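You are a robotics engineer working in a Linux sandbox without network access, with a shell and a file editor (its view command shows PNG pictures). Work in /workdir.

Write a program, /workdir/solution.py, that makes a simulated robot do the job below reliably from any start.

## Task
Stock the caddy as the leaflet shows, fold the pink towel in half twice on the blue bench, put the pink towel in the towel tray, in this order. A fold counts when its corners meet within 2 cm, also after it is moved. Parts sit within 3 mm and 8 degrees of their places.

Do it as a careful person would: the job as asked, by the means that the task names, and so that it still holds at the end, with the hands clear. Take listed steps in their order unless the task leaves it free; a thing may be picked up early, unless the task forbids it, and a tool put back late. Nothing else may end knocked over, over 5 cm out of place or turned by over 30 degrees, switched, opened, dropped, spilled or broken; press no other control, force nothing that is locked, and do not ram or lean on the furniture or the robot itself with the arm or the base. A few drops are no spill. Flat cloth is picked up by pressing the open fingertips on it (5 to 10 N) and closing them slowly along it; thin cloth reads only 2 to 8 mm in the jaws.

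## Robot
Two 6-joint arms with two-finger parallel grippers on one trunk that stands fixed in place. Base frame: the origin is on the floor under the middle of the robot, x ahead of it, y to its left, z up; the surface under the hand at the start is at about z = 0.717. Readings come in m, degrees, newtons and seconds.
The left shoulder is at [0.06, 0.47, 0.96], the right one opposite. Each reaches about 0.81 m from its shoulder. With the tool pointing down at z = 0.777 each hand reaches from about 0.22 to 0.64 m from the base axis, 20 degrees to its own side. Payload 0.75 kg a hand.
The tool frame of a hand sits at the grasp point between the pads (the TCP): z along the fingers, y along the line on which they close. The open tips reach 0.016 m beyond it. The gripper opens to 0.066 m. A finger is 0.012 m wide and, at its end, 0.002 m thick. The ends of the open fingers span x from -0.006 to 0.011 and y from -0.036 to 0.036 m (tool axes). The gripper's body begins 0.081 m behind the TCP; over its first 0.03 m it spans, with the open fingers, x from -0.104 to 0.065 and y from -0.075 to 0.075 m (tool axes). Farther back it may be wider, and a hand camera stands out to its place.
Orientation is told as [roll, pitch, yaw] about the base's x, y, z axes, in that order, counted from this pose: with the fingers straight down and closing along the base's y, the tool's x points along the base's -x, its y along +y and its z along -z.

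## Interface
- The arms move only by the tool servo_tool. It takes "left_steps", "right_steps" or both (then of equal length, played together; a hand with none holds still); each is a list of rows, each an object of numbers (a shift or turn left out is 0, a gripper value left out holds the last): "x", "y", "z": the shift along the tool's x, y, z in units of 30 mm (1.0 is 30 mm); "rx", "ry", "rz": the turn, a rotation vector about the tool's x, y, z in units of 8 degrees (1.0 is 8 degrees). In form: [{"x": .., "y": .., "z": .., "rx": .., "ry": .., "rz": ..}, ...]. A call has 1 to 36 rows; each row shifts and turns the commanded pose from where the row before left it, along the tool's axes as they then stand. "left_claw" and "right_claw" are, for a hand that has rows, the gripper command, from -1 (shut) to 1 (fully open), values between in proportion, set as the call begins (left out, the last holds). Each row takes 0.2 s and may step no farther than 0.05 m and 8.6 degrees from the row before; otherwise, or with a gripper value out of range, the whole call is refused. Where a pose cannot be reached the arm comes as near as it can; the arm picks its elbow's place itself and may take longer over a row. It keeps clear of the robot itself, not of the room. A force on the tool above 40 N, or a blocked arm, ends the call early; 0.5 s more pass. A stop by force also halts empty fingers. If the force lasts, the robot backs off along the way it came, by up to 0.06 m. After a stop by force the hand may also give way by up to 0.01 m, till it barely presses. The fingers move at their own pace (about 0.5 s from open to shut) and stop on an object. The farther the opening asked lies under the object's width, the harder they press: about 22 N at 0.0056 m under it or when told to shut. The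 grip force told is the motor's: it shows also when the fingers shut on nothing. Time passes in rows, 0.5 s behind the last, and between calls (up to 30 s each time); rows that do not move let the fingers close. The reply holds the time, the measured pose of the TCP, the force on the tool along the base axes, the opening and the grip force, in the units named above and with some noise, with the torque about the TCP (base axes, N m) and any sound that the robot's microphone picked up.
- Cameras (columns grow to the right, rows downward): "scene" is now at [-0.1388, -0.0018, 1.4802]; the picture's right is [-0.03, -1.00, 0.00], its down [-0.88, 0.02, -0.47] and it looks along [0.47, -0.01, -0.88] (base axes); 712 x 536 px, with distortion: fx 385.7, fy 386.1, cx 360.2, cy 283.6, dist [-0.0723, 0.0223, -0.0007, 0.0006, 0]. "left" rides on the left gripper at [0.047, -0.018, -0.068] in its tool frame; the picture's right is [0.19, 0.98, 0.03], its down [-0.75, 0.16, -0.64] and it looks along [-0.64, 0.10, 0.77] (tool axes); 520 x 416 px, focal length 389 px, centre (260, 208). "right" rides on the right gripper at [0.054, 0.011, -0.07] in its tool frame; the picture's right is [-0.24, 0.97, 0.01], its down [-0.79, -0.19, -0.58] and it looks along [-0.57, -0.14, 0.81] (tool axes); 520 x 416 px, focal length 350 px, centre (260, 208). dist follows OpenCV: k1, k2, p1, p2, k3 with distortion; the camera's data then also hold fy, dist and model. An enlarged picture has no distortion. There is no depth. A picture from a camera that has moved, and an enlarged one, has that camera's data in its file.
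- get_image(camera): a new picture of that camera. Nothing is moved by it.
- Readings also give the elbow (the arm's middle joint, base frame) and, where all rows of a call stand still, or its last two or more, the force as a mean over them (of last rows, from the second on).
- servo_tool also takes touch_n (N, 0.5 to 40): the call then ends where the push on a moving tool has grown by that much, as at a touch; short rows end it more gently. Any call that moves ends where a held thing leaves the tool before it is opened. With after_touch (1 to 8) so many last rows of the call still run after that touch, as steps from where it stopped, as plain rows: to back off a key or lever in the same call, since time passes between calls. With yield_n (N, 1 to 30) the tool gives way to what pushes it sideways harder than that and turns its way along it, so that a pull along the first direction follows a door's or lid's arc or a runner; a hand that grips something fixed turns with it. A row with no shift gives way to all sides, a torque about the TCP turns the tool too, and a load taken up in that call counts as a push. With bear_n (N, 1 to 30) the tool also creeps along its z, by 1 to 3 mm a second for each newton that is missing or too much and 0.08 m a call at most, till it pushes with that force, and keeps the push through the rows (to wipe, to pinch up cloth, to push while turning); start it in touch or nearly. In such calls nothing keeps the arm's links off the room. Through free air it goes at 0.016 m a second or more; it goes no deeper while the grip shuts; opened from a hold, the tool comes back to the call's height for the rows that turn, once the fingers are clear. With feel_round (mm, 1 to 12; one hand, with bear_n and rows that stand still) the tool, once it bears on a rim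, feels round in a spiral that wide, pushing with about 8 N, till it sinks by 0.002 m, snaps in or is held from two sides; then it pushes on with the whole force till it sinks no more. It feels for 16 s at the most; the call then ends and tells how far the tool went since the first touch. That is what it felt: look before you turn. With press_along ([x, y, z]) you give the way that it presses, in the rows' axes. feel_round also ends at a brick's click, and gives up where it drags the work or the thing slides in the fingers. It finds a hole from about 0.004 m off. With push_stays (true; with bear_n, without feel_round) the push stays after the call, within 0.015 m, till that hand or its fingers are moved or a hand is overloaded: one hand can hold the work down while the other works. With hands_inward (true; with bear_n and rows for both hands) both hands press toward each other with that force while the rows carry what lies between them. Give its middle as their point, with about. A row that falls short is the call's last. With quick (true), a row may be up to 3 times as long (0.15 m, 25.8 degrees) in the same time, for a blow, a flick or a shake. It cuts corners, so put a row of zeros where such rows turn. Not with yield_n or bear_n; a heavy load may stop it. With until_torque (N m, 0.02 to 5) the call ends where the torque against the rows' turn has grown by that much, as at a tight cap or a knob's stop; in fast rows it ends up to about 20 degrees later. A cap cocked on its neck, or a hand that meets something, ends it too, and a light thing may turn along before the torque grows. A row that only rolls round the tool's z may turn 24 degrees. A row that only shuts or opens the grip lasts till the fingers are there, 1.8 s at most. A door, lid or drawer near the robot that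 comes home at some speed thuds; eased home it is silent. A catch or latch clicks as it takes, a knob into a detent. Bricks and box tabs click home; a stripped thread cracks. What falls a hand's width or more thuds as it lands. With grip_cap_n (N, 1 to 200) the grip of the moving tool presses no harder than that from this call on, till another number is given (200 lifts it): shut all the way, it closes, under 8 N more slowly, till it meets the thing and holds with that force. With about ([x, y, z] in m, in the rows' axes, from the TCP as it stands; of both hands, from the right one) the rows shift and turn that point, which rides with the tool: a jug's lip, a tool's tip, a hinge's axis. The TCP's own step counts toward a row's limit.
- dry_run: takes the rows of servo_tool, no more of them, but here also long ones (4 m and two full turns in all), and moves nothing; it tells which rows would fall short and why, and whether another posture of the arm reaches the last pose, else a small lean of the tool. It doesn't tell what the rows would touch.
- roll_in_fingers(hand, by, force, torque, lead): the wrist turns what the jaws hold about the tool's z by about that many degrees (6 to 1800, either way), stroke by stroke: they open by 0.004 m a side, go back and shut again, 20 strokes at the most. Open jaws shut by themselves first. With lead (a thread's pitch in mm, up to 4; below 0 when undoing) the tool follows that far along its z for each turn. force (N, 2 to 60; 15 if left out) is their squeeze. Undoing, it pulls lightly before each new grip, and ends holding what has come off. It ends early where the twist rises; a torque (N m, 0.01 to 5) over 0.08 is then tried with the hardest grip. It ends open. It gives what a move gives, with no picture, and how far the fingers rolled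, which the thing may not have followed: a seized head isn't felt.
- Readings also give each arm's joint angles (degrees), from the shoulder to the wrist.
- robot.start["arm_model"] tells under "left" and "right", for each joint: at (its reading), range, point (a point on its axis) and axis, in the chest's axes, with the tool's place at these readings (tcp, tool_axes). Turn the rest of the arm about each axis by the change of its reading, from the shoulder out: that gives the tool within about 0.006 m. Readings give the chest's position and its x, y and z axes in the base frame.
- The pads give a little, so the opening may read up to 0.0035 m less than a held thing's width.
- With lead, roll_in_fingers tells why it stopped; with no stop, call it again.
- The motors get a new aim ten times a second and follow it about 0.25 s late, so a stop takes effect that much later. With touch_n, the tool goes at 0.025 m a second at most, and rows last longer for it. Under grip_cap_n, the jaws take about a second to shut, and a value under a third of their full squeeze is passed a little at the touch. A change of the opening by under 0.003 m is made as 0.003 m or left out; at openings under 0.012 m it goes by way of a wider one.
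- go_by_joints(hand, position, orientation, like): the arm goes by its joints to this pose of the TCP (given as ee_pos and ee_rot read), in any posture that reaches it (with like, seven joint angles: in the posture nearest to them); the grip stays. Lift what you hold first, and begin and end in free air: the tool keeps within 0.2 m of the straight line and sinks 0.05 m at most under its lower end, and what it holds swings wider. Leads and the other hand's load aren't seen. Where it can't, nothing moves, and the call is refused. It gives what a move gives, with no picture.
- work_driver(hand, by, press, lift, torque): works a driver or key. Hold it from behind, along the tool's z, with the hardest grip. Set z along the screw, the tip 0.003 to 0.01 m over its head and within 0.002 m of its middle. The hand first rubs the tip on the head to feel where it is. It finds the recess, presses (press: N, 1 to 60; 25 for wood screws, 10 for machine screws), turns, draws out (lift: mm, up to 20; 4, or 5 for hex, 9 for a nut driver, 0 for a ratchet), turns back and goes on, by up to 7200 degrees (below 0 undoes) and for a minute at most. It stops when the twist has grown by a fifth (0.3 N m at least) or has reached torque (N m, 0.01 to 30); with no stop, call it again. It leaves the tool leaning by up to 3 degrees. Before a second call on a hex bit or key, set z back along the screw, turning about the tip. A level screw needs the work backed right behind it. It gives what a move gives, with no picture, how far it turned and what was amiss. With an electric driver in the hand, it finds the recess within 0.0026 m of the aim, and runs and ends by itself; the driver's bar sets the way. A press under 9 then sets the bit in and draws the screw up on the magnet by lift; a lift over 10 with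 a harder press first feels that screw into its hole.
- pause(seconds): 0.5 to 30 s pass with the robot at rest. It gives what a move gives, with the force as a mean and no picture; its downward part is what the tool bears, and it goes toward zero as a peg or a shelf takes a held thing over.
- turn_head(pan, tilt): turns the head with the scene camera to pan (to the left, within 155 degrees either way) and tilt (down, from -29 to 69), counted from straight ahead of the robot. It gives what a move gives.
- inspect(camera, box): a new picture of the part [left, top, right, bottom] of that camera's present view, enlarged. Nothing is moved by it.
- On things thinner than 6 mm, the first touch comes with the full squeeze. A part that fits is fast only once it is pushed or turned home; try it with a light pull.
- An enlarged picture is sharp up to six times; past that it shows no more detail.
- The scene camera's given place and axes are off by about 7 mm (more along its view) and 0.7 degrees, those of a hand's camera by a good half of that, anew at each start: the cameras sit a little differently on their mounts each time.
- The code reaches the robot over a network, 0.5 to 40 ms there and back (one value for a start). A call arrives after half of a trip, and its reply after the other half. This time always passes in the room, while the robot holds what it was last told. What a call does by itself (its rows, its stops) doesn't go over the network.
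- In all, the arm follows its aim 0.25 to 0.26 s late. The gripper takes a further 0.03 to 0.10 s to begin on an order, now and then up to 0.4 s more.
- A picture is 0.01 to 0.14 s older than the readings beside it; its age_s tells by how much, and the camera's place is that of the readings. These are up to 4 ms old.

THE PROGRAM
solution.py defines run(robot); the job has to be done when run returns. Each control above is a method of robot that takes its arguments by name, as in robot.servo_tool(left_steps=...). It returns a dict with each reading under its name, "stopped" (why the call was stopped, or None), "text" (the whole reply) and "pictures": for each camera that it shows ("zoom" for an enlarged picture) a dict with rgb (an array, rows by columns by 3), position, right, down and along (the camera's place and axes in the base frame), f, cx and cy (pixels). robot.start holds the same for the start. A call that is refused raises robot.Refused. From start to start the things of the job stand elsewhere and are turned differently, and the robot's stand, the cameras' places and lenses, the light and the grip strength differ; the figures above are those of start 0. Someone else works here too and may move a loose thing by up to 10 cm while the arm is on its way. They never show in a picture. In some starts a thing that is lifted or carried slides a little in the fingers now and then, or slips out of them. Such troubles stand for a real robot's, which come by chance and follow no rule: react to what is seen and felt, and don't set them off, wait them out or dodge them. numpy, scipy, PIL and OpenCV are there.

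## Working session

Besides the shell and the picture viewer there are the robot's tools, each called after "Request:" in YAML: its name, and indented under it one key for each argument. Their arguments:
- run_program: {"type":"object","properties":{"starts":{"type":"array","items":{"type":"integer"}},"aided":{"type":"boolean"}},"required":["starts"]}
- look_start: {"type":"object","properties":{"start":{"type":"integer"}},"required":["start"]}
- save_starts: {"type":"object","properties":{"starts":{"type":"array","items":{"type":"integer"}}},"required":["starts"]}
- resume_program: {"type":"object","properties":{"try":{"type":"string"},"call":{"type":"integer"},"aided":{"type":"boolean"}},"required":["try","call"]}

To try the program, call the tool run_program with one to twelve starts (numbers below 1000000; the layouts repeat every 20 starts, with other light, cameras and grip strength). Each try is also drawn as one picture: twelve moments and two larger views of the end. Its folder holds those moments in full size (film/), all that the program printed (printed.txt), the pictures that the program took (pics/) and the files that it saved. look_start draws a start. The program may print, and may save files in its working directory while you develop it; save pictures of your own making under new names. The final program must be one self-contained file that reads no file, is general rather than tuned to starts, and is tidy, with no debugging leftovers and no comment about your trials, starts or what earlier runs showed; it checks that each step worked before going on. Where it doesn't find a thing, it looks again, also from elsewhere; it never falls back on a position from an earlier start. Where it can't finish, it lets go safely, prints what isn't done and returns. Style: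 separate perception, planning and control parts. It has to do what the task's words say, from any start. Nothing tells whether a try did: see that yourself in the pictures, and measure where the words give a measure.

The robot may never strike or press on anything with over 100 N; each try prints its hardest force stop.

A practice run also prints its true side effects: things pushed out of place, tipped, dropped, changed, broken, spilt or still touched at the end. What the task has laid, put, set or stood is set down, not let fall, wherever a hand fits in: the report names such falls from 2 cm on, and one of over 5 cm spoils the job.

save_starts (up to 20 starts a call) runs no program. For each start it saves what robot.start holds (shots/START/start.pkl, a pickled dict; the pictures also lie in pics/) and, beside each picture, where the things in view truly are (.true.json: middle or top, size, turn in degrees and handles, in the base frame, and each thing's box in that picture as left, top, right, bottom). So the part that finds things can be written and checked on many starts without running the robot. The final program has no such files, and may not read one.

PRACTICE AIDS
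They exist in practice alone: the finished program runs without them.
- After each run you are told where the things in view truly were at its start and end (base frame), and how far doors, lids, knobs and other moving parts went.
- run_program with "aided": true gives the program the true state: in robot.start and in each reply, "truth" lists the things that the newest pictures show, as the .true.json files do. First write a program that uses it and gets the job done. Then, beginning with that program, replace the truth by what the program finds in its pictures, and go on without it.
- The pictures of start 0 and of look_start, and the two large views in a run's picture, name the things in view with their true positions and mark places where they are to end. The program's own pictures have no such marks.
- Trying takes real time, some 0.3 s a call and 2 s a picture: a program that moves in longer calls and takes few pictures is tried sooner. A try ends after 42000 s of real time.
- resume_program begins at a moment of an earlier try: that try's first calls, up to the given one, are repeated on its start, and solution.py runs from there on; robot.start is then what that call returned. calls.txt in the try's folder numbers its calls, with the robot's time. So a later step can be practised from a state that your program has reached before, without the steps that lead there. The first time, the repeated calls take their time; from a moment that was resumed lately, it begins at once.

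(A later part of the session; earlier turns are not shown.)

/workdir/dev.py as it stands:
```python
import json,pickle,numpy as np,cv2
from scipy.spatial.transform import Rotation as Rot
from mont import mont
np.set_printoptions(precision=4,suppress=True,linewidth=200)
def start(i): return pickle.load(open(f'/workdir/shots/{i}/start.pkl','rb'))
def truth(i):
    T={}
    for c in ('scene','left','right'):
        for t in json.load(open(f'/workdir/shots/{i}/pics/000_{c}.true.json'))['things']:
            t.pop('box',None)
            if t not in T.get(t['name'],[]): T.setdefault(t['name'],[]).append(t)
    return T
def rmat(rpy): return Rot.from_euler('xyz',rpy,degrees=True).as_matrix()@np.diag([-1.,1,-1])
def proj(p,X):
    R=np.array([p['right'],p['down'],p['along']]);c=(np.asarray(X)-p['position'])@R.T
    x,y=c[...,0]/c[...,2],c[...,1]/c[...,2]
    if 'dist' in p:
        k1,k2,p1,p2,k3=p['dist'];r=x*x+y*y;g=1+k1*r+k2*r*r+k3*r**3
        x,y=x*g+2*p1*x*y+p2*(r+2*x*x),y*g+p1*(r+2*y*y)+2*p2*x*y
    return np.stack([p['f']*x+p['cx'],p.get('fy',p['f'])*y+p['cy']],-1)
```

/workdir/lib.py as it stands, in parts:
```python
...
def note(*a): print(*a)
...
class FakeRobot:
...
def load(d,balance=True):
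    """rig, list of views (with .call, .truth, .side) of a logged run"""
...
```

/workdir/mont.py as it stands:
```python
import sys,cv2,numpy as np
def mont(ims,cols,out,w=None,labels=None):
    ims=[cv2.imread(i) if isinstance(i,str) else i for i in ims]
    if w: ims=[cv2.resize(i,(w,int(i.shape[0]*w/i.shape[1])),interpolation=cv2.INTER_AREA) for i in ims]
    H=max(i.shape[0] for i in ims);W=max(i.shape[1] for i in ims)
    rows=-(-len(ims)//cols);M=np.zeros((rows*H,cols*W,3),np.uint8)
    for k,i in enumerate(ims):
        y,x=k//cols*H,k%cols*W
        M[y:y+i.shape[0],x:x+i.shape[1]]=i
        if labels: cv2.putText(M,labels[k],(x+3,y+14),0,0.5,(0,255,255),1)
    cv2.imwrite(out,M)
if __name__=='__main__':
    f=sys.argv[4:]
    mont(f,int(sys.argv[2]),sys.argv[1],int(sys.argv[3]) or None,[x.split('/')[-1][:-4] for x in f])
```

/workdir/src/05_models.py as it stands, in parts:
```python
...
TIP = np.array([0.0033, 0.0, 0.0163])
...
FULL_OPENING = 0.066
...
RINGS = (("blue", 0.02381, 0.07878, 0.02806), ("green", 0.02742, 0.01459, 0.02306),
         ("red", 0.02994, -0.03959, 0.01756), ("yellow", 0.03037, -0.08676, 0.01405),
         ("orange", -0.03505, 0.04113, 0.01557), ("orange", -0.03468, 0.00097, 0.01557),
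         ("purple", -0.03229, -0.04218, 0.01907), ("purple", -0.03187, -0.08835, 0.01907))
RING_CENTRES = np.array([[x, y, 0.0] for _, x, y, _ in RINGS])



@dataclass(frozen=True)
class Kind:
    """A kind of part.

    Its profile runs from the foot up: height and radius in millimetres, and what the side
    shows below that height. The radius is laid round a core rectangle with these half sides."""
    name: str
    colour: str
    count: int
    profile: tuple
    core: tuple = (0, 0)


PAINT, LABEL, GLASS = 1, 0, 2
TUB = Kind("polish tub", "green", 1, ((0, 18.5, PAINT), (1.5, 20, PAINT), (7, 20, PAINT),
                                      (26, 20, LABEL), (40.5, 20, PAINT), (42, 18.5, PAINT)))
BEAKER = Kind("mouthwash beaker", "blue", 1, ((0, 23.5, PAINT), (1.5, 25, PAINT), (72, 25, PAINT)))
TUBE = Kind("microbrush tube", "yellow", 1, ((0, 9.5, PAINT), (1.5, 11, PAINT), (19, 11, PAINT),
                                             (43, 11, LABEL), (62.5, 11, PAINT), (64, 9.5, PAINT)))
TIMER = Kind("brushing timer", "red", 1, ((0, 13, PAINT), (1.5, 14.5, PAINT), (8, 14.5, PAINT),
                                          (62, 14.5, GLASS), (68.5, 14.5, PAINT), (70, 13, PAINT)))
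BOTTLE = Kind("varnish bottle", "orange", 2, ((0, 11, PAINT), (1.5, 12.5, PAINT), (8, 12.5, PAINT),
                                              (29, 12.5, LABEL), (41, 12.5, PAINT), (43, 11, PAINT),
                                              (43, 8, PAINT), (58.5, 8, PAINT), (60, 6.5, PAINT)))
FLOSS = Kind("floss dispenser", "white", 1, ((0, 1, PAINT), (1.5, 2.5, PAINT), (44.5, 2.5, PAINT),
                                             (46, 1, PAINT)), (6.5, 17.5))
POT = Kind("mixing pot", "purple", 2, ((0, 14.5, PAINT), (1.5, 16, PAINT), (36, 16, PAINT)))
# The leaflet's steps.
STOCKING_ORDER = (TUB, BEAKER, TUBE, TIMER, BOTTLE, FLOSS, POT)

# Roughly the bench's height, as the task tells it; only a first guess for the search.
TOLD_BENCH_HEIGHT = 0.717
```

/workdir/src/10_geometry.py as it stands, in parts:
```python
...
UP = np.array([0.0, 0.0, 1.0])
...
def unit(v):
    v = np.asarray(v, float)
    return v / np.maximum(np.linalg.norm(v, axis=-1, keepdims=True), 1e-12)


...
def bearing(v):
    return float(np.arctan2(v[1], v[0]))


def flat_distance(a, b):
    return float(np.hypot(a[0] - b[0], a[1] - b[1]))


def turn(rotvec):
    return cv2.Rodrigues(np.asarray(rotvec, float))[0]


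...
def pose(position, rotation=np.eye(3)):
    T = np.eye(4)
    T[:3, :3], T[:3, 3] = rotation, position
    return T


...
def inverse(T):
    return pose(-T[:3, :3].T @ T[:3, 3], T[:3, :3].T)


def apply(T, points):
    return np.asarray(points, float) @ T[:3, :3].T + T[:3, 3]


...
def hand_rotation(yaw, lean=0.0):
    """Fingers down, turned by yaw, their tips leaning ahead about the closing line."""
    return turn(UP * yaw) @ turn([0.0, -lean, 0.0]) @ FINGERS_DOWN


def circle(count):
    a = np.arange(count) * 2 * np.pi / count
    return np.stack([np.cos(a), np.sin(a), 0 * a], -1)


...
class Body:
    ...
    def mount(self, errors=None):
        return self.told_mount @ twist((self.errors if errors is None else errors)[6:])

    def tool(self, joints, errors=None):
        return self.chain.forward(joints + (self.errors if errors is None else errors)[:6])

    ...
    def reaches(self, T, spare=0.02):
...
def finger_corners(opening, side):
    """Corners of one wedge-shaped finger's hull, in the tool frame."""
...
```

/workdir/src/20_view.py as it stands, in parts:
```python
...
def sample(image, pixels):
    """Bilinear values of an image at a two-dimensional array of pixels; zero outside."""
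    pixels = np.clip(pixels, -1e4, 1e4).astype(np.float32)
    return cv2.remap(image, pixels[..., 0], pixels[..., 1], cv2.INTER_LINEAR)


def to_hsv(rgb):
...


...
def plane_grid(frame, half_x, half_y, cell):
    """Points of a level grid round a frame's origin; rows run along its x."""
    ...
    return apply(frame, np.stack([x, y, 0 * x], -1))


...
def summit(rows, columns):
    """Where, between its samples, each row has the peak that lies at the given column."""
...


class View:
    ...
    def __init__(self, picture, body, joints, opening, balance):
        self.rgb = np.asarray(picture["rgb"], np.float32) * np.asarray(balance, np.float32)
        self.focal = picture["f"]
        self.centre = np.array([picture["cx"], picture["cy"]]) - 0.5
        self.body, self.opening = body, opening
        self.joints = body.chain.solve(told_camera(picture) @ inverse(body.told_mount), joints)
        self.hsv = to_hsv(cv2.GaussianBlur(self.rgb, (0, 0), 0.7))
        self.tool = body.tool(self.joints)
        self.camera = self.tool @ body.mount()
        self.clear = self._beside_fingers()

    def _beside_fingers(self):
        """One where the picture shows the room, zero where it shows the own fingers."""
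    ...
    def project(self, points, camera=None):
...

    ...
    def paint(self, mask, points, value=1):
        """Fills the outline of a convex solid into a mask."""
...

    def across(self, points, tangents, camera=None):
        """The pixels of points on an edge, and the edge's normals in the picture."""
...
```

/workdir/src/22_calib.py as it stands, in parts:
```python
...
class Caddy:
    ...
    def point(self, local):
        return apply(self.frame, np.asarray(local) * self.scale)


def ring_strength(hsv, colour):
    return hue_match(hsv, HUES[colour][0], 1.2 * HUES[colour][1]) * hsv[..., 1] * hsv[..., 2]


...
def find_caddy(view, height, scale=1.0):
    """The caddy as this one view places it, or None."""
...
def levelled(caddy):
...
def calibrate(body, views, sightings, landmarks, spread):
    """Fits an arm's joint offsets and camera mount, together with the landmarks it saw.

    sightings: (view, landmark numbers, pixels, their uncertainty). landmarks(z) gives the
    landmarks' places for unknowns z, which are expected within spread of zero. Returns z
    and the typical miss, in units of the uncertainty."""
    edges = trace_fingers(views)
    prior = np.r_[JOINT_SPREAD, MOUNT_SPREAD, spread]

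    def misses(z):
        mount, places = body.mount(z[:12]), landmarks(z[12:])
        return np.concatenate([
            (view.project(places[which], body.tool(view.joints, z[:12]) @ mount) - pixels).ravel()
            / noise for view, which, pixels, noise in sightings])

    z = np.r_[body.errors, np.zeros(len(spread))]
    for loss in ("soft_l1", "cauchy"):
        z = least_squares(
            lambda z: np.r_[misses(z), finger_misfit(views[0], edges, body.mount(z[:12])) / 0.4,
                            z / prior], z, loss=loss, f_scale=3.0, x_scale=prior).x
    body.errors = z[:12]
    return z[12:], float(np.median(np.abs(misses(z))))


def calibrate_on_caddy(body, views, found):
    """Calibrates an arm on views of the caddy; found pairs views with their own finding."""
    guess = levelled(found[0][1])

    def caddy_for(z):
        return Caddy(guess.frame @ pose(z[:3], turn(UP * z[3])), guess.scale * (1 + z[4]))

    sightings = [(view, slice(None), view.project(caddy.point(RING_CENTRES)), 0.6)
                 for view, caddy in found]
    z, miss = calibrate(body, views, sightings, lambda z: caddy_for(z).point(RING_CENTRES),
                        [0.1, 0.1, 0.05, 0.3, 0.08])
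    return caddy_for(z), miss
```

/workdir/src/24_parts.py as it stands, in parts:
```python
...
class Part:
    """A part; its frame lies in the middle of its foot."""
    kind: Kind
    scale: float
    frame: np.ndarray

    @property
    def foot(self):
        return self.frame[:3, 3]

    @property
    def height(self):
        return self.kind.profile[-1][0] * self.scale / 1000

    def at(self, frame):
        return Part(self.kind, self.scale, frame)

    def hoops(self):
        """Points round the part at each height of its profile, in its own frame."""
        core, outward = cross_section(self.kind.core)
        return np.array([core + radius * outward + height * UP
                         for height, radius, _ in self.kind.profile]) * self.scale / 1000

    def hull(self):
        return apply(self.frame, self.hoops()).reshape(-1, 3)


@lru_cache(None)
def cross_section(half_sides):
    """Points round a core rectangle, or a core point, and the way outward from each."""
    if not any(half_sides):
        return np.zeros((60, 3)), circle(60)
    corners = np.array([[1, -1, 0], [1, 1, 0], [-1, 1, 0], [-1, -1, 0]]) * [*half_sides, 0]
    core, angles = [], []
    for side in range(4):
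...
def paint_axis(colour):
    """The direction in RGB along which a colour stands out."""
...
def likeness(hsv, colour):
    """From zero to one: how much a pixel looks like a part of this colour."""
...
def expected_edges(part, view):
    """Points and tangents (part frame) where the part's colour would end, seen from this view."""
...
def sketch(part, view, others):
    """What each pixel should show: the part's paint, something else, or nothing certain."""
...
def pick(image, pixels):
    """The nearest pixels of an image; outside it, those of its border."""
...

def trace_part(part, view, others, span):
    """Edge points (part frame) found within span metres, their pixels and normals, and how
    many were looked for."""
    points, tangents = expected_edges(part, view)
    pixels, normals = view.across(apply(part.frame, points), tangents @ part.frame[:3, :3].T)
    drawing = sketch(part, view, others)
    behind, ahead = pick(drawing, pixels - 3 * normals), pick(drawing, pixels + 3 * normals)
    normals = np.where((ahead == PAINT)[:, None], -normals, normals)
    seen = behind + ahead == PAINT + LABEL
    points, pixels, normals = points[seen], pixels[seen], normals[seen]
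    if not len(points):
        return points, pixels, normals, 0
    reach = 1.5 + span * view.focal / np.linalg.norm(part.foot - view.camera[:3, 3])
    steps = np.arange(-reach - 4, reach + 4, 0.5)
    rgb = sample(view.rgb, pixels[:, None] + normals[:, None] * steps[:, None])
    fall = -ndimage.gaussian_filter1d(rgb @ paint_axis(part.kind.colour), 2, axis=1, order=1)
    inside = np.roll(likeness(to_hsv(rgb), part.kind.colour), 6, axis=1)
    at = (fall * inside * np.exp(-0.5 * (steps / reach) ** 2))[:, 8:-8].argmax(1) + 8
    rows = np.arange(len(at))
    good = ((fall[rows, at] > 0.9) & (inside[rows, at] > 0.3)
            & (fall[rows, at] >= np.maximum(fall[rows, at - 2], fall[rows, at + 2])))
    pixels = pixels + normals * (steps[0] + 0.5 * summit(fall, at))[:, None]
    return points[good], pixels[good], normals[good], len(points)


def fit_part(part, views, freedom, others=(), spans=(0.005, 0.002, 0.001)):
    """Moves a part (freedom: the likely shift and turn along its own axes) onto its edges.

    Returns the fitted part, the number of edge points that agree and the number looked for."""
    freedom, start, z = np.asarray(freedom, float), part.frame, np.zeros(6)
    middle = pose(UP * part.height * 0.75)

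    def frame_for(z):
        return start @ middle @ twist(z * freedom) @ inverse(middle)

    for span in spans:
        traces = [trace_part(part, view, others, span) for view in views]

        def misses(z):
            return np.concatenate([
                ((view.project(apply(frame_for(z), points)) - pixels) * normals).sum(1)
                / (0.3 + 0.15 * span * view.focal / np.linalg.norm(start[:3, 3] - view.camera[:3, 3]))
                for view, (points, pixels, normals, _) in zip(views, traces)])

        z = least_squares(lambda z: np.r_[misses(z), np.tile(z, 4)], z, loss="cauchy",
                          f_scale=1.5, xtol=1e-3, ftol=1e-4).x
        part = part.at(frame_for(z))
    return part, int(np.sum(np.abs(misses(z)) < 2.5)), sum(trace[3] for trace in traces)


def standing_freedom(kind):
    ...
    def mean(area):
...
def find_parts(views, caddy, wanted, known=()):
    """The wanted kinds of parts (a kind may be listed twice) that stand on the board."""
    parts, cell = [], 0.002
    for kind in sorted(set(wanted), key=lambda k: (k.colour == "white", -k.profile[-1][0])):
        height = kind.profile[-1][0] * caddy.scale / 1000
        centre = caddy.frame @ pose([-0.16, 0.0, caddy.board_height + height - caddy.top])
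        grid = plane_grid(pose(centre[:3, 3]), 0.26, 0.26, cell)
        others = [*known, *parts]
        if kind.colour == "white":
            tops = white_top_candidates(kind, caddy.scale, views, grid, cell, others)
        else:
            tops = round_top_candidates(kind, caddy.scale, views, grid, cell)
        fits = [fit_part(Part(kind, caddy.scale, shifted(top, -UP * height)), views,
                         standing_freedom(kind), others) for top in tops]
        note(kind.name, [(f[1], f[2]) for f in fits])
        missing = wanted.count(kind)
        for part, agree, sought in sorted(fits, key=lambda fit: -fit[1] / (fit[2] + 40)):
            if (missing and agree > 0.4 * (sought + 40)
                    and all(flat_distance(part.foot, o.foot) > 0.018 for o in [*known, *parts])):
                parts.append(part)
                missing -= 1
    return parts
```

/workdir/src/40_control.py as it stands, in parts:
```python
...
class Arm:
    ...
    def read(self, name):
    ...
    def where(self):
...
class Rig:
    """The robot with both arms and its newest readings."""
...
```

View /workdir/tmp/m2.png

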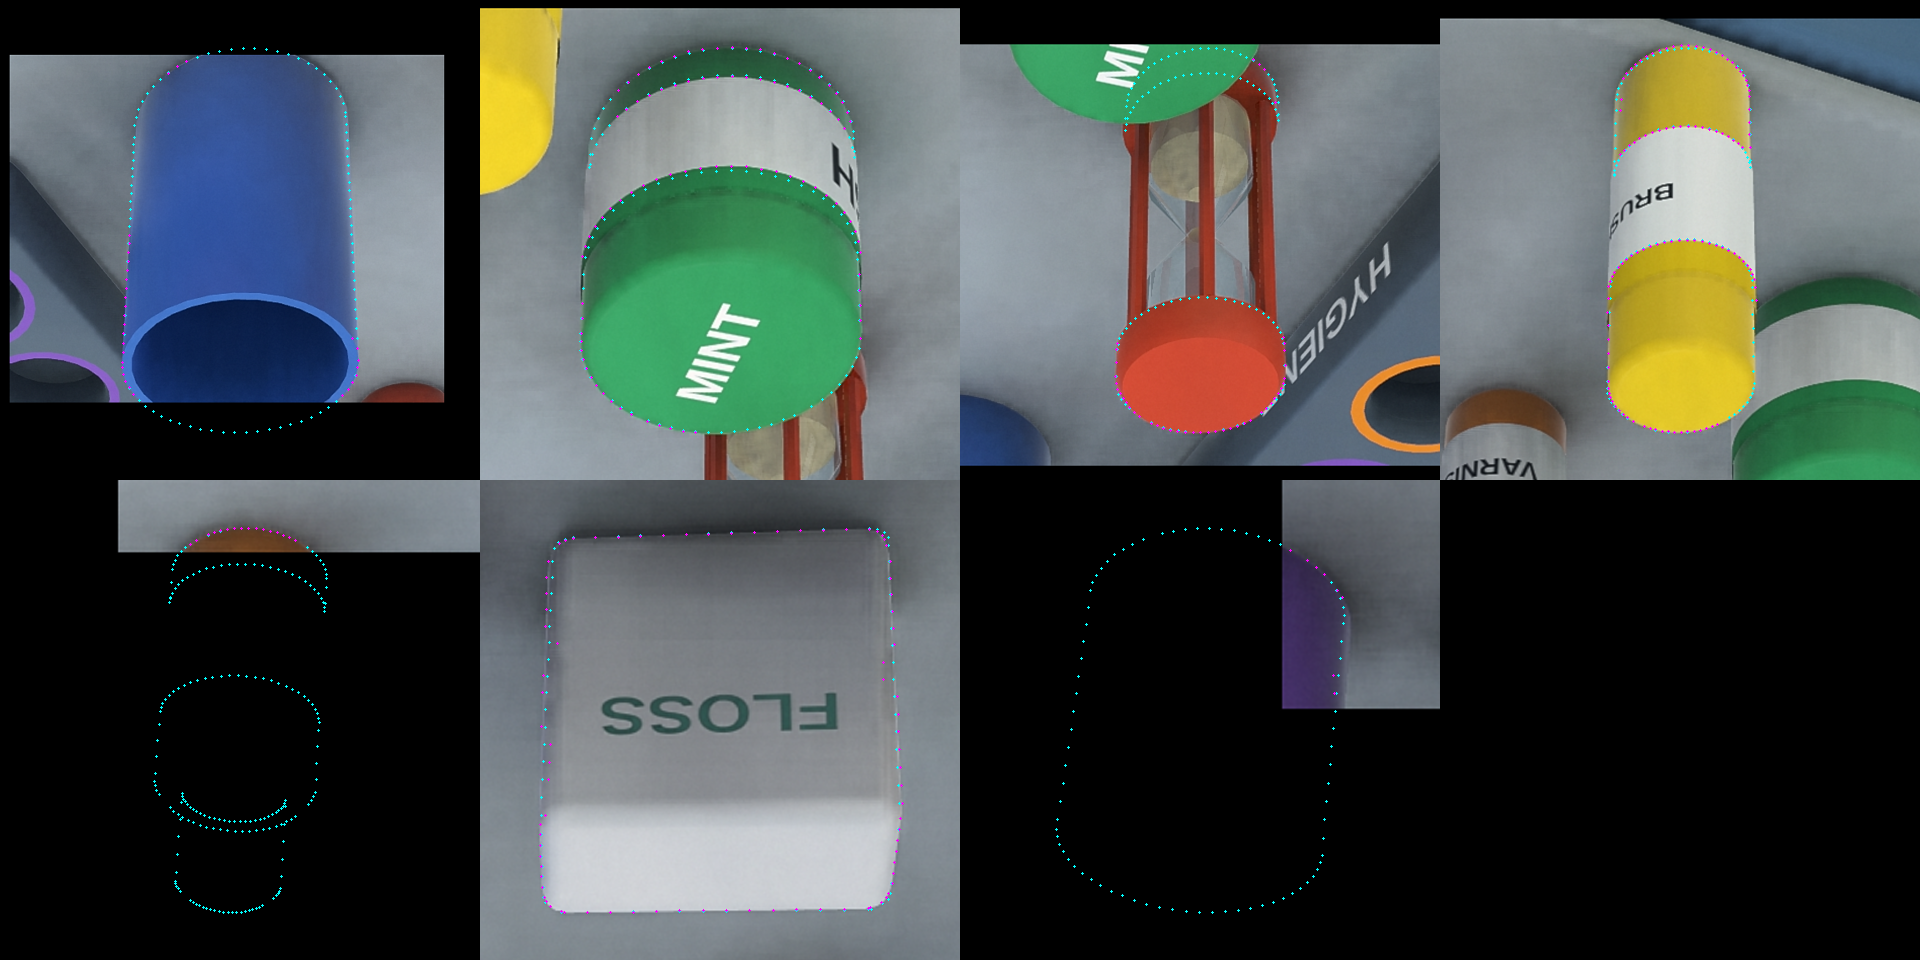

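```bash
cd /workdir && python3 - <<'E'
s=open('src/24_parts.py').read()
old=s[s.index("def trace_part("):s.index("def fit_part(")]
new='''def visible_edges(part, view, others):
    """The expected edges that nothing hides, with normals that point away from the paint."""
    points, tangents = expected_edges(part, view)
    pixels, normals = view.across(apply(part.frame, points), tangents @ part.frame[:3, :3].T)
    drawing = sketch(part, view, others)
    behind, ahead = pick(drawing, pixels - 3 * normals), pick(drawing, pixels + 3 * normals)
    normals = np.where((ahead == PAINT)[:, None], -normals, normals)
    seen = behind + ahead == PAINT + LABEL
    edges = [(points[seen], pixels[seen], normals[seen])]
    if part.kind.bore:
        points = circle(60) * part.kind.bore * part.scale / 1000 + UP * part.height
        pixels, normals = view.across(apply(part.frame, points),
                                      np.cross(circle(60), UP) @ part.frame[:3, :3].T)
        seen = (pick(drawing, pixels + 3 * normals) == PAINT) & (pick(drawing, pixels) == PAINT)
        edges.append((points[seen], pixels[seen], normals[seen]))
    return [np.concatenate(column) for column in zip(*edges)]


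def trace_part(part, view, others, span):
    """Edge points (part frame) found within span metres, their pixels and normals, and how
    many were looked for."""
    points, pixels, normals = visible_edges(part, view, others)
    if not len(points):
        return points, pixels, normals, 0
    reach = 1.5 + span * view.focal / np.linalg.norm(part.foot - view.camera[:3, 3])
    steps = np.arange(-reach - 6, reach + 3, 0.5)
    rgb = sample(view.rgb, pixels[:, None] + normals[:, None] * steps[:, None])
    slope = -ndimage.gaussian_filter1d(rgb, 2, axis=1, order=1)
    fading = slope @ paint_axis(part.kind.colour)
    strength = np.hypot(fading, 0.6 * np.linalg.norm(slope, axis=2)) * np.clip(1 + 2 * fading, 0, 1)
    alike = likeness(to_hsv(rgb), part.kind.colour)
    inside = np.roll(ndimage.maximum_filter1d(alike, 11, axis=1), 7, axis=1)
    at = (strength * inside * np.exp(-0.5 * (steps / reach) ** 2))[:, 12:-6].argmax(1) + 12
    rows = np.arange(len(at))
    good = ((strength[rows, at] > 1.0) & (inside[rows, at] > 0.3)
            & (strength[rows, at] >= np.maximum(strength[rows, at - 2], strength[rows, at + 2])))
    pixels = pixels + normals * (steps[0] + 0.5 * summit(strength, at))[:, None]
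    return points[good], pixels[good], normals[good], len(points)


'''
s=s.replace(old,new).replace("        note(kind.name, [(f[1], f[2]) for f in fits])\n","")
open('src/24_parts.py','w').write(s)
s=open('src/05_models.py').read()
s=s.replace("    core: tuple = (0, 0)\n","    core: tuple = (0, 0)\n    bore: float = 0\n")
s=s.replace("(72, 25, PAINT)))","(72, 25, PAINT)), bore=23)").replace("(36, 16, PAINT)))","(36, 16, PAINT)), bore=14)")
open('src/05_models.py','w').write(s)
E
cat > an4.py <<'E'
from lib import *
from dataclasses import replace
data=[]
for d in ('0','10','14'):
    rig,V,caddy,L=load('runs/008_start'+d)
    s={'0':.970,'10':.948,'14':1.078}[d]
    parts=find_parts(V[7:11],caddy,[k for k in STOCKING_ORDER for _ in range(k.count)])
    for p in parts:
        o=[x for x in parts if x is not p]
        for v in V[11:]:
            if v.focal/np.linalg.norm(p.foot-v.camera[:3,3])<1500: continue
            q,a,n=fit_part(p,[v],standing_freedom(p.kind),o)
            if a>60: data.append((q,v,trace_part(q,v,o,.001),a,n))
for k in STOCKING_ORDER:
    D=[d for d in data if d[0].kind==k];pr=np.array(k.profile)[:,:2]
    A=[];b=[];n=len(pr)
    for j,(q,v,(pts,px,nr,_),a,nn) in enumerate(D):
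        f=lambda P:((v.project(apply(q.frame,P))-px)*nr).sum(1)/v.focal*np.linalg.norm(q.foot-v.camera[:3,3])*1e3
        r0=f(pts);mm=pts/q.scale*1e3
        out=pts.copy();out[:,2]=0;out[:,:2]-=np.clip(out[:,:2],-np.array(k.core)*q.scale/1e3,np.array(k.core)*q.scale/1e3);rad=np.linalg.norm(out,axis=1)/q.scale*1e3;out=unit(out)
        dr=f(pts+out*1e-3)-r0;dz=f(pts+UP*1e-3)-r0
        J=np.zeros((len(pts),2*n+1+3*len(D)))
        for i in range(len(pts)):
            if k.bore and abs(rad[i]-k.bore)<.01 and mm[i,2]>10: J[i,2*n]=dr[i];J[i,n-1]=dz[i];continue
            l=np.argmin(np.hypot(pr[:,0]-mm[i,2],pr[:,1]-rad[i]));J[i,l]=dz[i];J[i,n+l]=dr[i]
        for a_ in range(3): J[:,2*n+1+3*j+a_]=f(pts+np.eye(3)[a_]*1e-3)-r0
        A.append(J);b.append(r0)
    A=np.vstack(A);b=np.concatenate(b);w=np.r_[np.ones(2*n+1)*.3,np.tile([.01,.01,.3],len(D))];w[0]=w[n-1]=100
    z=least_squares(lambda z:np.r_[A@z+b,z*w],np.zeros(A.shape[1]),jac=lambda z:np.vstack([A,np.diag(w)]),loss='soft_l1',f_scale=.15).x
    print(k.name,len(D),'agree',round(sum(d[3] for d in D)/sum(d[4] for d in D),2),np.median(abs(b)).round(2),np.median(abs(A@z+b)).round(2),(pr+z[:2*n].reshape(2,n).T).round(1).tolist(),round(k.bore+z[2*n],1))
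E
python3 an4.py
```

```text
polish tub 11 agree 0.82 0.2 0.08 [[-0.0, 18.9], [0.9, 19.6], [7.5, 20.2], [25.3, 20.2], [40.6, 19.8], [42.0, 18.5]] -0.0
mouthwash beaker 4 agree 0.7 0.11 0.08 [[0.0, 23.5], [1.6, 25.1], [72.0, 25.1]] 22.9
microbrush tube 10 agree 0.89 0.11 0.08 [[0.0, 9.5], [1.4, 11.0], [19.4, 11.3], [43.6, 11.3], [62.5, 10.9], [64.0, 9.6]] 0.0Traceback (most recent call last):
  File "/workdir/an4.py", line 28, in <module>
    A=np.vstack(A);b=np.concatenate(b);w=np.r_[np.ones(2*n+1)*.3,np.tile([.01,.01,.3],len(D))];w[0]=w[n-1]=100
    return _nx.concatenate(arrs, 0, dtype=dtype, casting=casting)
           ~~~~~~~~~~~~~~~^^^^^^^^^^^^^^^^^^^^^^^^^^^^^^^^^^^^^^^
ValueError: need at least one array to concatenate
```

```bash
cd /workdir && python3 - <<'E'
s=open('src/05_models.py').read()
s=s.replace("(62, 14.5, GLASS), (68.5","(35, 14.5, GLASS), (62, 14.5, LABEL), (68.5")
open('src/05_models.py','w').write(s)
E
python3 an4.py
```

```text
polish tub 11 agree 0.82 0.2 0.08 [[-0.0, 18.9], [0.9, 19.6], [7.5, 20.2], [25.3, 20.2], [40.6, 19.8], [42.0, 18.5]] -0.0
mouthwash beaker 4 agree 0.7 0.11 0.08 [[0.0, 23.5], [1.6, 25.1], [72.0, 25.1]] 22.9
microbrush tube 10 agree 0.89 0.11 0.08 [[0.0, 9.5], [1.4, 11.0], [19.4, 11.3], [43.6, 11.3], [62.5, 10.9], [64.0, 9.6]] 0.0
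brushing timer 7 agree 0.9 0.2 0.13 [[0.0, 13.0], [-0.0, 13.7], [8.0, 14.5], [35.0, 14.5], [61.6, 14.7], [68.1, 14.5], [70.0, 13.1]] -0.0
varnish bottle 11 agree 0.79 0.22 0.06 [[0.0, 11.0], [1.1, 11.9], [9.7, 12.6], [29.0, 12.6], [41.1, 12.3], [43.1, 11.2], [43.0, 8.4], [58.2, 8.4], [60.0, 6.6]] -0.0
floss dispenser 3 agree 0.94 0.13 0.1 [[0.0, 1.0], [2.5, 2.6], [44.3, 2.5], [46.0, 1.4]] -0.0
mixing pot 10 agree 0.83 0.09 0.06 [[0.0, 14.5], [0.9, 15.7], [36.0, 16.1]] 13.9
```

```bash
cd /workdir && python3 - <<'E'
s=open('src/05_models.py').read()
old=s[s.index("TUB = Kind"):s.index("# The leaflet's steps")]
new='''TUB = Kind("polish tub", "green", 1, (
    (0, 18.5, PAINT), (1.3, 19.8, PAINT), (7.5, 20.2, PAINT), (25.3, 20.2, LABEL),
    (40.6, 19.8, PAINT), (42, 18.5, PAINT)))
BEAKER = Kind("mouthwash beaker", "blue", 1, (
    (0, 23.5, PAINT), (1.5, 25, PAINT), (72, 25, PAINT)), bore=23)
TUBE = Kind("microbrush tube", "yellow", 1, (
    (0, 9.5, PAINT), (1.4, 11, PAINT), (19.4, 11.2, PAINT), (43.6, 11.2, LABEL),
    (62.5, 10.9, PAINT), (64, 9.5, PAINT)))
TIMER = Kind("brushing timer", "red", 1, (
    (0, 13.5, PAINT), (1, 14.5, PAINT), (8.4, 14.5, PAINT), (35, 14.5, GLASS),
    (61.6, 14.5, LABEL), (68.2, 14.5, PAINT), (70, 13, PAINT)))
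BOTTLE = Kind("varnish bottle", "orange", 2, (
    (0, 11, PAINT), (1.3, 12.2, PAINT), (9.7, 12.6, PAINT), (29, 12.6, LABEL), (41.1, 12.3, PAINT),
    (43, 11.2, PAINT), (43, 8.4, PAINT), (58.2, 8.4, PAINT), (60, 6.6, PAINT)))
FLOSS = Kind("floss dispenser", "white", 1, (
    (0, 1, PAINT), (2, 2.5, PAINT), (44.3, 2.5, PAINT), (46, 1.2, PAINT)), core=(6.5, 17.5))
POT = Kind("mixing pot", "purple", 2, (
    (0, 14.5, PAINT), (1.2, 16, PAINT), (36, 16, PAINT)), bore=14)
'''
open('src/05_models.py','w').write(s.replace(old,new))
E
cat > tmp/a.py <<'E'
import sys; sys.path.insert(0,'/workdir')
from lib import *
ims=[]
for d in ('0','10','14'):
    rig,V,caddy,L=load('runs/008_start'+d);R=[]
    for v in V[:7]:
        c=find_caddy(v,caddy.top,caddy.scale)
        if not c: continue
        g=plane_grid(pose([-.0386,.0848,0]),.018,.03,.0001)
        R.append(sample(v.rgb,v.project(c.point(g))))
    R=np.median(R,0);ims.append(np.clip(R,0,255).astype(np.uint8)[:,:,::-1]);W=R.min(2)
    for ax,pr in((0,W[:,200:400].mean(1)),(1,W[130:230].mean(0))):
        m=pr>(pr.max()+np.median(pr[:20]))/2;e=np.flatnonzero(np.diff(m*1))+.5;x=(g[:,0,0] if ax==0 else g[0,:,1])[0]*1e3+e*.1;print(d,ax,x,x.mean())
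mont(ims,3,'tmp/m1.png',w=300)
E
python3 tmp/a.py; ls runs/003_start0/pics runs/004_start0/pics
```

```text
0 0 [-52.05 -49.25 -27.75 -24.75] -38.449999999999996
0 1 [ 60.55  63.45 107.15 109.95] 85.275
10 0 [-52.15 -49.25 -27.75 -24.75] -38.474999999999994
10 1 [ 60.55  63.45 107.05 109.95] 85.25
14 0 [-52.25 -49.05 -27.85 -24.55] -38.42499999999999
14 1 [ 60.25  63.75 106.85 110.25 114.35] 91.09
runs/003_start0/pics:
000_left.json
000_left.png
000_right.json
000_right.png
000_scene.json
000_scene.png
002_zoom.json
002_zoom.png
003_zoom.json
003_zoom.png
004_zoom.json
004_zoom.png
005_zoom.json
005_zoom.png
006_zoom.json
006_zoom.png
008_left.json
008_left.png
011_left.json
011_left.png
012_zoom.json
012_zoom.png
013_zoom.json
013_zoom.png
015_left.json
015_left.png
017_left.json
017_left.png

runs/004_start0/pics:
000_left.json
000_left.png
000_right.json
000_right.png
000_scene.json
000_scene.png
032_left.json
032_left.png
035_left.json
035_left.png
037_left.json
037_left.png
040_left.json
040_left.png
043_left.json
043_left.png
045_left.json
045_left.png
048_left.json
048_left.png
050_left.json
050_left.png
053_left.json
053_left.png
055_left.json
055_left.png
058_left.json
058_left.png
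060_left.json
060_left.png
063_left.json
063_left.png
065_left.json
065_left.png
068_left.json
068_left.png
071_left.json
071_left.png
074_left.json
074_left.png
076_left.json
076_left.png
079_left.json
079_left.png
082_left.json
082_left.png
086_left.json
086_left.png
089_left.json
089_left.png
093_left.json
093_left.png
096_left.json
096_left.png
099_left.json
099_left.png
103_left.json
103_left.png
106_left.json
106_left.png
110_left.json
110_left.png
113_left.json
113_left.png
116_left.json
116_left.png
120_left.json
120_left.png
122_left.json
122_left.png
124_left.json
124_left.png
126_left.json
126_left.png
128_left.json
128_left.png
131_left.json
131_left.png
133_left.json
133_left.png
```

```bash
cd /workdir && python3 mont.py tmp/m1.png 2 712 runs/003_start0/pics/00[2-5]_zoom.png
```

```text
(no output)
```

View /workdir/tmp/m1.png

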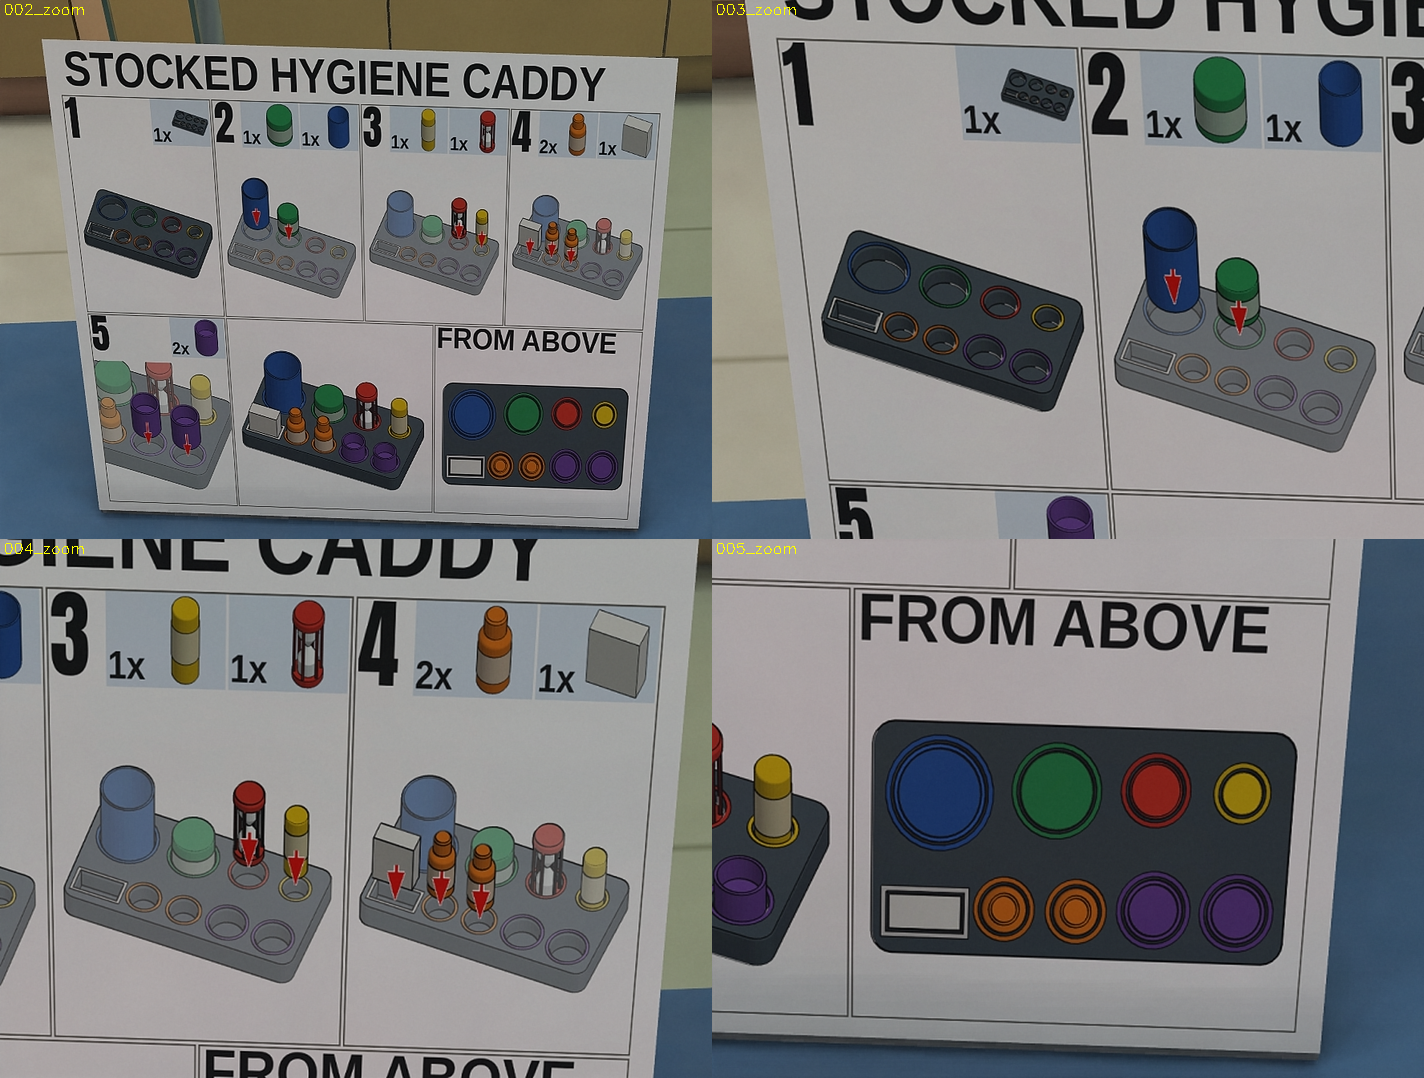

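```bash
cd /workdir && python3 - <<'E'
s=open('src/05_models.py').read()
s=s.replace('''RING_CENTRES = np.array([[x, y, 0.0] for _, x, y, _ in RINGS])
''','''RING_CENTRES = np.array([[x, y, 0.0] for _, x, y, _ in RINGS])
HOLES = (*(ring[:3] for ring in RINGS), ("white", -0.03845, 0.08526))
HOLE_DEPTH = 0.020
''')
s=s.replace("    count: int\n","    count: int\n    grip_height: float\n")
for n,g in(('"green", 1',29),('"blue", 1',56),('"yellow", 1',48),('"red", 1',57),('"orange", 2',35),('"white", 1',32),('"purple", 2',26)):
    s=s.replace(n+", (",f"{n}, {g}, (")
s=s.replace('''    bore: float = 0
''','''    bore: float = 0

    @property
    def radius(self):
        return self.profile[2][1]
''')
open('src/05_models.py','w').write(s)

s=open('src/20_view.py').read()
s=s.replace('''        self.tool = body.tool(self.joints)
        self.camera = self.tool @ body.mount()
        self.clear = self._beside_fingers()
''','''        self.place()

    def place(self):
        self.tool = self.body.tool(self.joints)
        self.camera = self.tool @ self.body.mount()
        self.clear = self._beside_fingers()
''')
open('src/20_view.py','w').write(s)

s=open('src/22_calib.py').read()
old=s[s.index("def calibrate_on_caddy"):]
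new='''def calibrate_on_caddy(body, views, found, parts=()):
    """Calibrates an arm on the caddy and on the parts that stand beside it on the board.

    found pairs views with the caddy as each of them placed it."""
    guess = levelled(found[0][1])
    sightings = [(view, np.arange(len(RINGS)), view.project(caddy.point(RING_CENTRES)), 0.6)
                 for view, caddy in found]
    for (number, part), view in product(enumerate(parts), views):
        seen = fit_part(part, [view], standing_freedom(part.kind), without(parts, part))
        if seen.share > 0.6 and seen.agreeing > 40:
            sightings.append((view, [len(RINGS) + number], view.project(seen.part.heart), 0.4))

    def caddy_for(z):
        return Caddy(guess.frame @ pose(z[:3], turn(UP * z[3])), guess.scale * (1 + z[4]))

    def landmarks(z):
        caddy = caddy_for(z)
        hearts = [Part(part.kind, caddy.scale, pose([*(part.foot[:2] + by), caddy.board_height])).heart
                  for part, by in zip(parts, z[5:].reshape(-1, 2))]
        return np.vstack([caddy.point(RING_CENTRES), *hearts])

    z, miss = calibrate(body, views, sightings, landmarks,
                        [0.1, 0.1, 0.05, 0.3, 0.08] + [0.05, 0.05] * len(parts))
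    return caddy_for(z), miss


'''
s=s.replace(old,new)
s=s.replace('''    body.errors = z[:12]
''','''    body.errors = z[:12]
    for view in views:
        view.place()
''')
s=s.replace('''        return apply(self.frame, np.asarray(local) * self.scale)
''','''        return apply(self.frame, np.asarray(local) * self.scale)

    def seat(self, hole):
        """The frame of a part that stands in this hole."""
        return pose(self.point([hole[1], hole[2], -HOLE_DEPTH]), self.frame[:3, :3])
''')
open('src/22_calib.py','w').write(s)

s=open('src/24_parts.py').read()
s=s.replace('''    def at(self, frame):''','''    @property
    def heart(self):
        """The point on its axis that the edges seen from above fix best."""
        return apply(self.frame, UP * 0.75 * self.height)

    @property
    def width(self):
        return 2 * (self.kind.radius + self.kind.core[0]) * self.scale / 1000

    def at(self, frame):''')
s=s.replace('''@lru_cache(None)
def cross_section''','''@dataclass
class Fit:
    """A part as fitted to pictures: how many edge points were sought and how many agree."""
    part: Part
    agreeing: int
    sought: int

    @property
    def share(self):
        return self.agreeing / (self.sought + 15)


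def without(things, thing):
    return [other for other in things if other is not thing]


@lru_cache(None)
def cross_section''')
s=s.replace('''onto its edges.

    Returns the fitted part, the number of edge points that agree and the number looked for."""''','''onto its edges."""''')
s=s.replace("return part, int(np.sum(np.abs(misses(z)) < 2.5)), sum(trace[3] for trace in traces)","return Fit(part, int(np.sum(np.abs(misses(z)) < 2.5)), sum(trace[3] for trace in traces))")
s=s.replace('''        for part, agree, sought in sorted(fits, key=lambda fit: -fit[1] / (fit[2] + 40)):
            if (missing and agree > 0.4 * (sought + 40)
                    and all(flat_distance(part.foot, o.foot) > 0.018 for o in [*known, *parts])):
                parts.append(part)''','''        note(kind.name, [(f.agreeing, f.sought) for f in fits])
        for fit in sorted(fits, key=lambda fit: -fit.share):
            if (missing and fit.share > 0.5 and fit.agreeing > 70
                    and all(flat_distance(fit.part.foot, o.foot) > 0.018 for o in [*known, *parts])):
                parts.append(fit.part)''')
s=s.replace('''        return apply(self.frame, self.hoops()).reshape(-1, 3)
''','''        return apply(self.frame, self.hoops()).reshape(-1, 3)

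    def distance_to(self, points):
        """How far points are from the part's bounding prism; negative inside it."""
        local = apply(inverse(self.frame), points) * 1000 / self.scale
        beside = np.linalg.norm(np.maximum(np.abs(local[..., :2]) - self.kind.core, 0), axis=-1)
        half = self.kind.profile[-1][0] / 2
        beyond = np.abs(local[..., 2] - half) - half
        return np.maximum(beside - self.kind.radius, beyond) * self.scale / 1000
''')
open('src/24_parts.py','w').write(s)
E
cat >> src/30_plan.py <<'E'
# ======================================================================
# Planning: how to take a part and how to set it in
# ======================================================================

TAKING_PLAY, RELEASE_PLAY = 0.006, 0.003


@dataclass
class Grasp:
    """The hand's yaw where it takes a part and where it sets it in, and its lean at both."""
    take_yaw: float
    set_yaw: float
    lean: float
    merit: float


def hand_points(body, opening):
    """Points on the fingers' edges and round the camera, in the tool frame."""
    points = []
    for side in (-1, 1):
        sections = finger_corners(opening, side).reshape(-1, 2, 2, 3)
        across = np.linspace(sections[:, 0], sections[:, 1], 5, axis=1)
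        points += [np.linspace(a, b, n) for a, b, n in zip(across, across[1:], (14, 5, 4))]
    box = np.array(list(product((-0.023, 0, 0.023), (-0.023, 0, 0.023), (-0.025, 0.004))))
    return np.concatenate([p.reshape(-1, 3) for p in points] + [apply(body.mount(), box)])


def hand_on(part, yaw, lean):
    """The hand's pose with its fingertips on a part's sides."""
    rotation = hand_rotation(yaw, lean)
    point = apply(part.frame, UP * part.kind.grip_height * part.scale / 1000)
    return pose(point - rotation @ TIP, rotation)


def grip_yaws(body, part):
    """The yaws at which the jaws can close on an upright part, and the arm's own direction."""
    natural = bearing(part.foot - body.chain.shoulder)
    if not any(part.kind.core):
        return natural + np.radians(np.arange(-110, 111, 10)), natural
    yaws = bearing(part.frame[:3, 1]) + np.pi * np.arange(-2, 3)
    return yaws[np.abs(yaws - natural) < np.radians(125)], natural


def best_yaw(body, part, lean, play, others):
    """The merit and yaw of the reachable grip that leaves most room to the other parts."""
    points = hand_points(body, min(part.width + 2 * play, FULL_OPENING))
    yaws, natural = grip_yaws(body, part)
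    choices = []
    for yaw in yaws:
        hand = hand_on(part, yaw, lean)
        room = min([0.012] + [other.distance_to(apply(hand, points)).min() for other in others])
        choices.append((room - 0.002 * abs(yaw - natural), yaw))
    for merit, yaw in sorted(choices, reverse=True):
        if body.reaches(hand_on(part, yaw, lean)):
            return merit, yaw
    return -np.inf, natural


def plan_grasp(body, part, seat, others):
    grasps = []
    for lean in np.radians([0, 8, 16, 24, 32]):
        take, take_yaw = best_yaw(body, part, lean, TAKING_PLAY, others)
        put, set_yaw = best_yaw(body, part.at(seat), lean, RELEASE_PLAY, others)
        grasps.append(Grasp(take_yaw, set_yaw, lean, min(take, put) + 0.2 * max(take, put) - 0.004 * lean))
    return max(grasps, key=lambda grasp: grasp.merit)


E
cat > tmp/a.py <<'E'
import sys; sys.path.insert(0,'/workdir')
from lib import *
import time
for i in range(20):
    st=start(i);rig=Rig(FakeRobot(st));T=truth(i);c=T['hygiene caddy'][0];s=c['size'][0]/.23
    caddy=Caddy(pose([*c['centre'][:2],c['foot_top_z'][1]],turn(UP*np.radians(c['yaw']+90))),s)
    parts=[Part(k,s,pose([*t['centre'][:2],t['foot_top_z'][0]],turn(UP*np.radians(t['yaw']+90)))) for k in STOCKING_ORDER for t in T.get(k.name,[])]
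    placed=[];o=[];t0=time.time()
    for k in STOCKING_ORDER:
        for h in [h for h in HOLES if h[0]==k.colour]:
            c=[(plan_grasp(rig.left.body,p,caddy.seat(h),without(parts,p)+placed),p) for p in parts if p.kind==k]
            if not c: continue
            g,p=max(c,key=lambda x:x[0].merit);parts.remove(p)
            rm=[min(q.distance_to(apply(hand_on(pp,y,g.lean),hand_points(rig.left.body,min(.066,p.width+2*pl)))).min() for q in parts+placed)*1e3 for pp,y,pl in((p,g.take_yaw,TAKING_PLAY),(p.at(caddy.seat(h)),g.set_yaw,RELEASE_PLAY))]
            placed.append(p.at(caddy.seat(h)))
            o.append('%d/%d/%d:%d,%d'%(*np.degrees([g.take_yaw,g.set_yaw,g.lean]).round(),*rm))
    print(i,' '.join(o),round(time.time()-t0,1))
E
python3 tmp/a.py
```

```text
0 -37/-12/0:10,53 -29/-5/0:29,13 0/-21/0:30,42 -13/-47/0:42,12 -35/-10/8:34,11 23/-85/0:14,13 26/-88/16:15,5 -14/60/16:36,12 -35/56/8:174,11 1.3
1 -97/-14/8:12,39 -34/-7/0:26,14 -17/-24/0:25,43 -22/-40/0:31,12 -25/6/0:14,11 -37/-79/0:12,14 -116/-82/32:16,7 -19/57/16:113,12 -46/-78/0:140,11 1.3
2 -24/-19/0:11,69 -37/-13/0:33,16 -45/-27/16:32,37 -24/-33/8:37,13 6/10/0:13,12 -30/-73/0:36,12 2/-81/32:29,7 -44/63/16:101,14 -52/-81/0:171,10 1.3
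3 -14/-18/0:16,52 -34/-11/0:17,15 -24/-28/8:12,44 -26/-33/8:35,12 -39/-17/8:39,12 -3/-81/0:9,12 -85/-92/32:17,8 -14/54/16:70,15 -37/-91/0:132,11 1.3
4 26/-20/0:14,60 -37/-14/0:27,14 -23/-30/8:11,41 -18/-46/8:25,13 -29/1/0:17,15 -42/-94/0:15,14 -53/-96/32:30,7 -14/52/16:129,14 -45/-93/0:124,10 1.3
5 31/-13/0:14,59 -30/-7/0:22,15 -19/-23/8:13,44 -22/-39/0:45,12 -36/7/0:41,14 16/-77/0:12,13 -70/-85/24:21,7 -21/58/16:62,14 -42/-77/0:166,10 1.3
6 -22/-19/0:18,31 -38/-13/0:22,16 -30/-28/8:25,40 -27/-34/8:57,13 -44/10/0:42,12 -90/-74/0:11,12 3/-81/0:5,5 -43/62/16:46,13 -37/-82/0:106,10 1.2
7 -55/-12/0:13,57 -29/-5/0:13,14 -2/-22/0:21,45 -20/-37/0:34,11 -24/-11/8:25,12 -35/-75/0:32,11 37/-86/32:51,8 -13/60/16:111,14 -45/-75/8:168,11 1.2
8 -18/-3/0:14,39 -20/5/0:18,15 13/-15/0:31,47 -7/-49/0:51,14 -4/0/0:16,12 -4/-85/0:14,14 72/91/0:34,5 12/49/16:27,12 -31/53/8:126,12 1.2
9 9/-4/0:23,57 -20/3/0:37,13 -4/-14/0:43,42 -4/-49/0:18,12 7/9/0:41,14 -24/-86/0:14,14 -18/-88/32:45,7 10/59/16:145,12 -33/54/16:170,13 1.2
10 -14/-10/0:15,60 -27/-4/0:66,13 69/-20/0:13,41 -3/-46/0:12,12 8/11/0:15,15 -53/-83/0:11,12 73/-89/32:65,7 -11/52/16:82,12 -38/57/8:169,11 1.3
11 -4/-12/8:12,48 -25/-6/8:30,14 0/-22/8:39,43 -14/-48/8:19,12 -15/-10/0:18,12 -28/-94/0:25,13 -85/81/0:45,5 0/41/16:125,12 -32/46/8:150,12 1.2
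12 -13/-18/0:19,56 -35/-11/0:25,15 -18/-28/8:26,44 -29/-43/0:21,13 -31/3/0:17,14 -40/-82/0:17,14 -85/-89/32:10,8 -35/53/16:56,14 -43/-81/0:116,11 1.2
13 -20/-20/0:12,60 -38/-13/0:34,16 -70/-29/8:12,44 -25/-35/8:21,13 -36/-10/8:14,12 -31/-75/0:36,12 -33/-85/0:3,5 -30/61/16:98,15 -50/-73/8:150,11 1.2
14 43/-11/0:12,69 -29/-4/0:29,15 -8/-21/8:32,44 -17/-36/0:34,12 -26/10/0:13,14 -5/-75/0:12,14 -126/-83/32:24,8 -11/60/16:136,14 -42/-75/0:135,11 1.2
15 -10/-14/0:17,37 -29/-8/0:14,13 -53/-23/8:12,40 -20/-49/8:50,13 -22/-3/0:24,11 -6/-87/0:22,13 -48/-93/0:4,4 -17/49/16:57,12 -37/44/16:166,11 1.2
16 -6/-14/0:19,72 -30/-7/0:43,14 -9/-24/8:13,43 -21/-49/0:26,13 -59/-2/0:14,12 -9/-87/0:21,14 -82/-92/32:17,8 -9/49/16:99,13 -39/-86/0:151,10 1.2
17 -53/-11/0:13,57 -26/-4/0:27,13 -31/-21/0:15,43 29/-46/0:12,11 -14/1/0:24,12 -17/-83/0:41,12 21/-91/0:3,5 -10/52/16:29,13 -26/47/16:173,12 1.2
18 -29/-13/8:13,47 -26/-7/8:16,13 -20/-22/16:24,39 -17/-48/16:37,14 -9/-1/0:43,14 -29/-95/0:52,14 -55/-96/32:18,6 -6/51/16:67,13 -30/47/16:211,13 1.2
19 -58/-11/0:12,56 -28/-4/0:13,13 -8/-20/0:23,40 -21/-46/0:32,12 -15/10/0:39,14 -33/-84/0:47,14 -41/-86/32:13,6 31/62/16:12,12 -9/57/16:191,13 1.2
```

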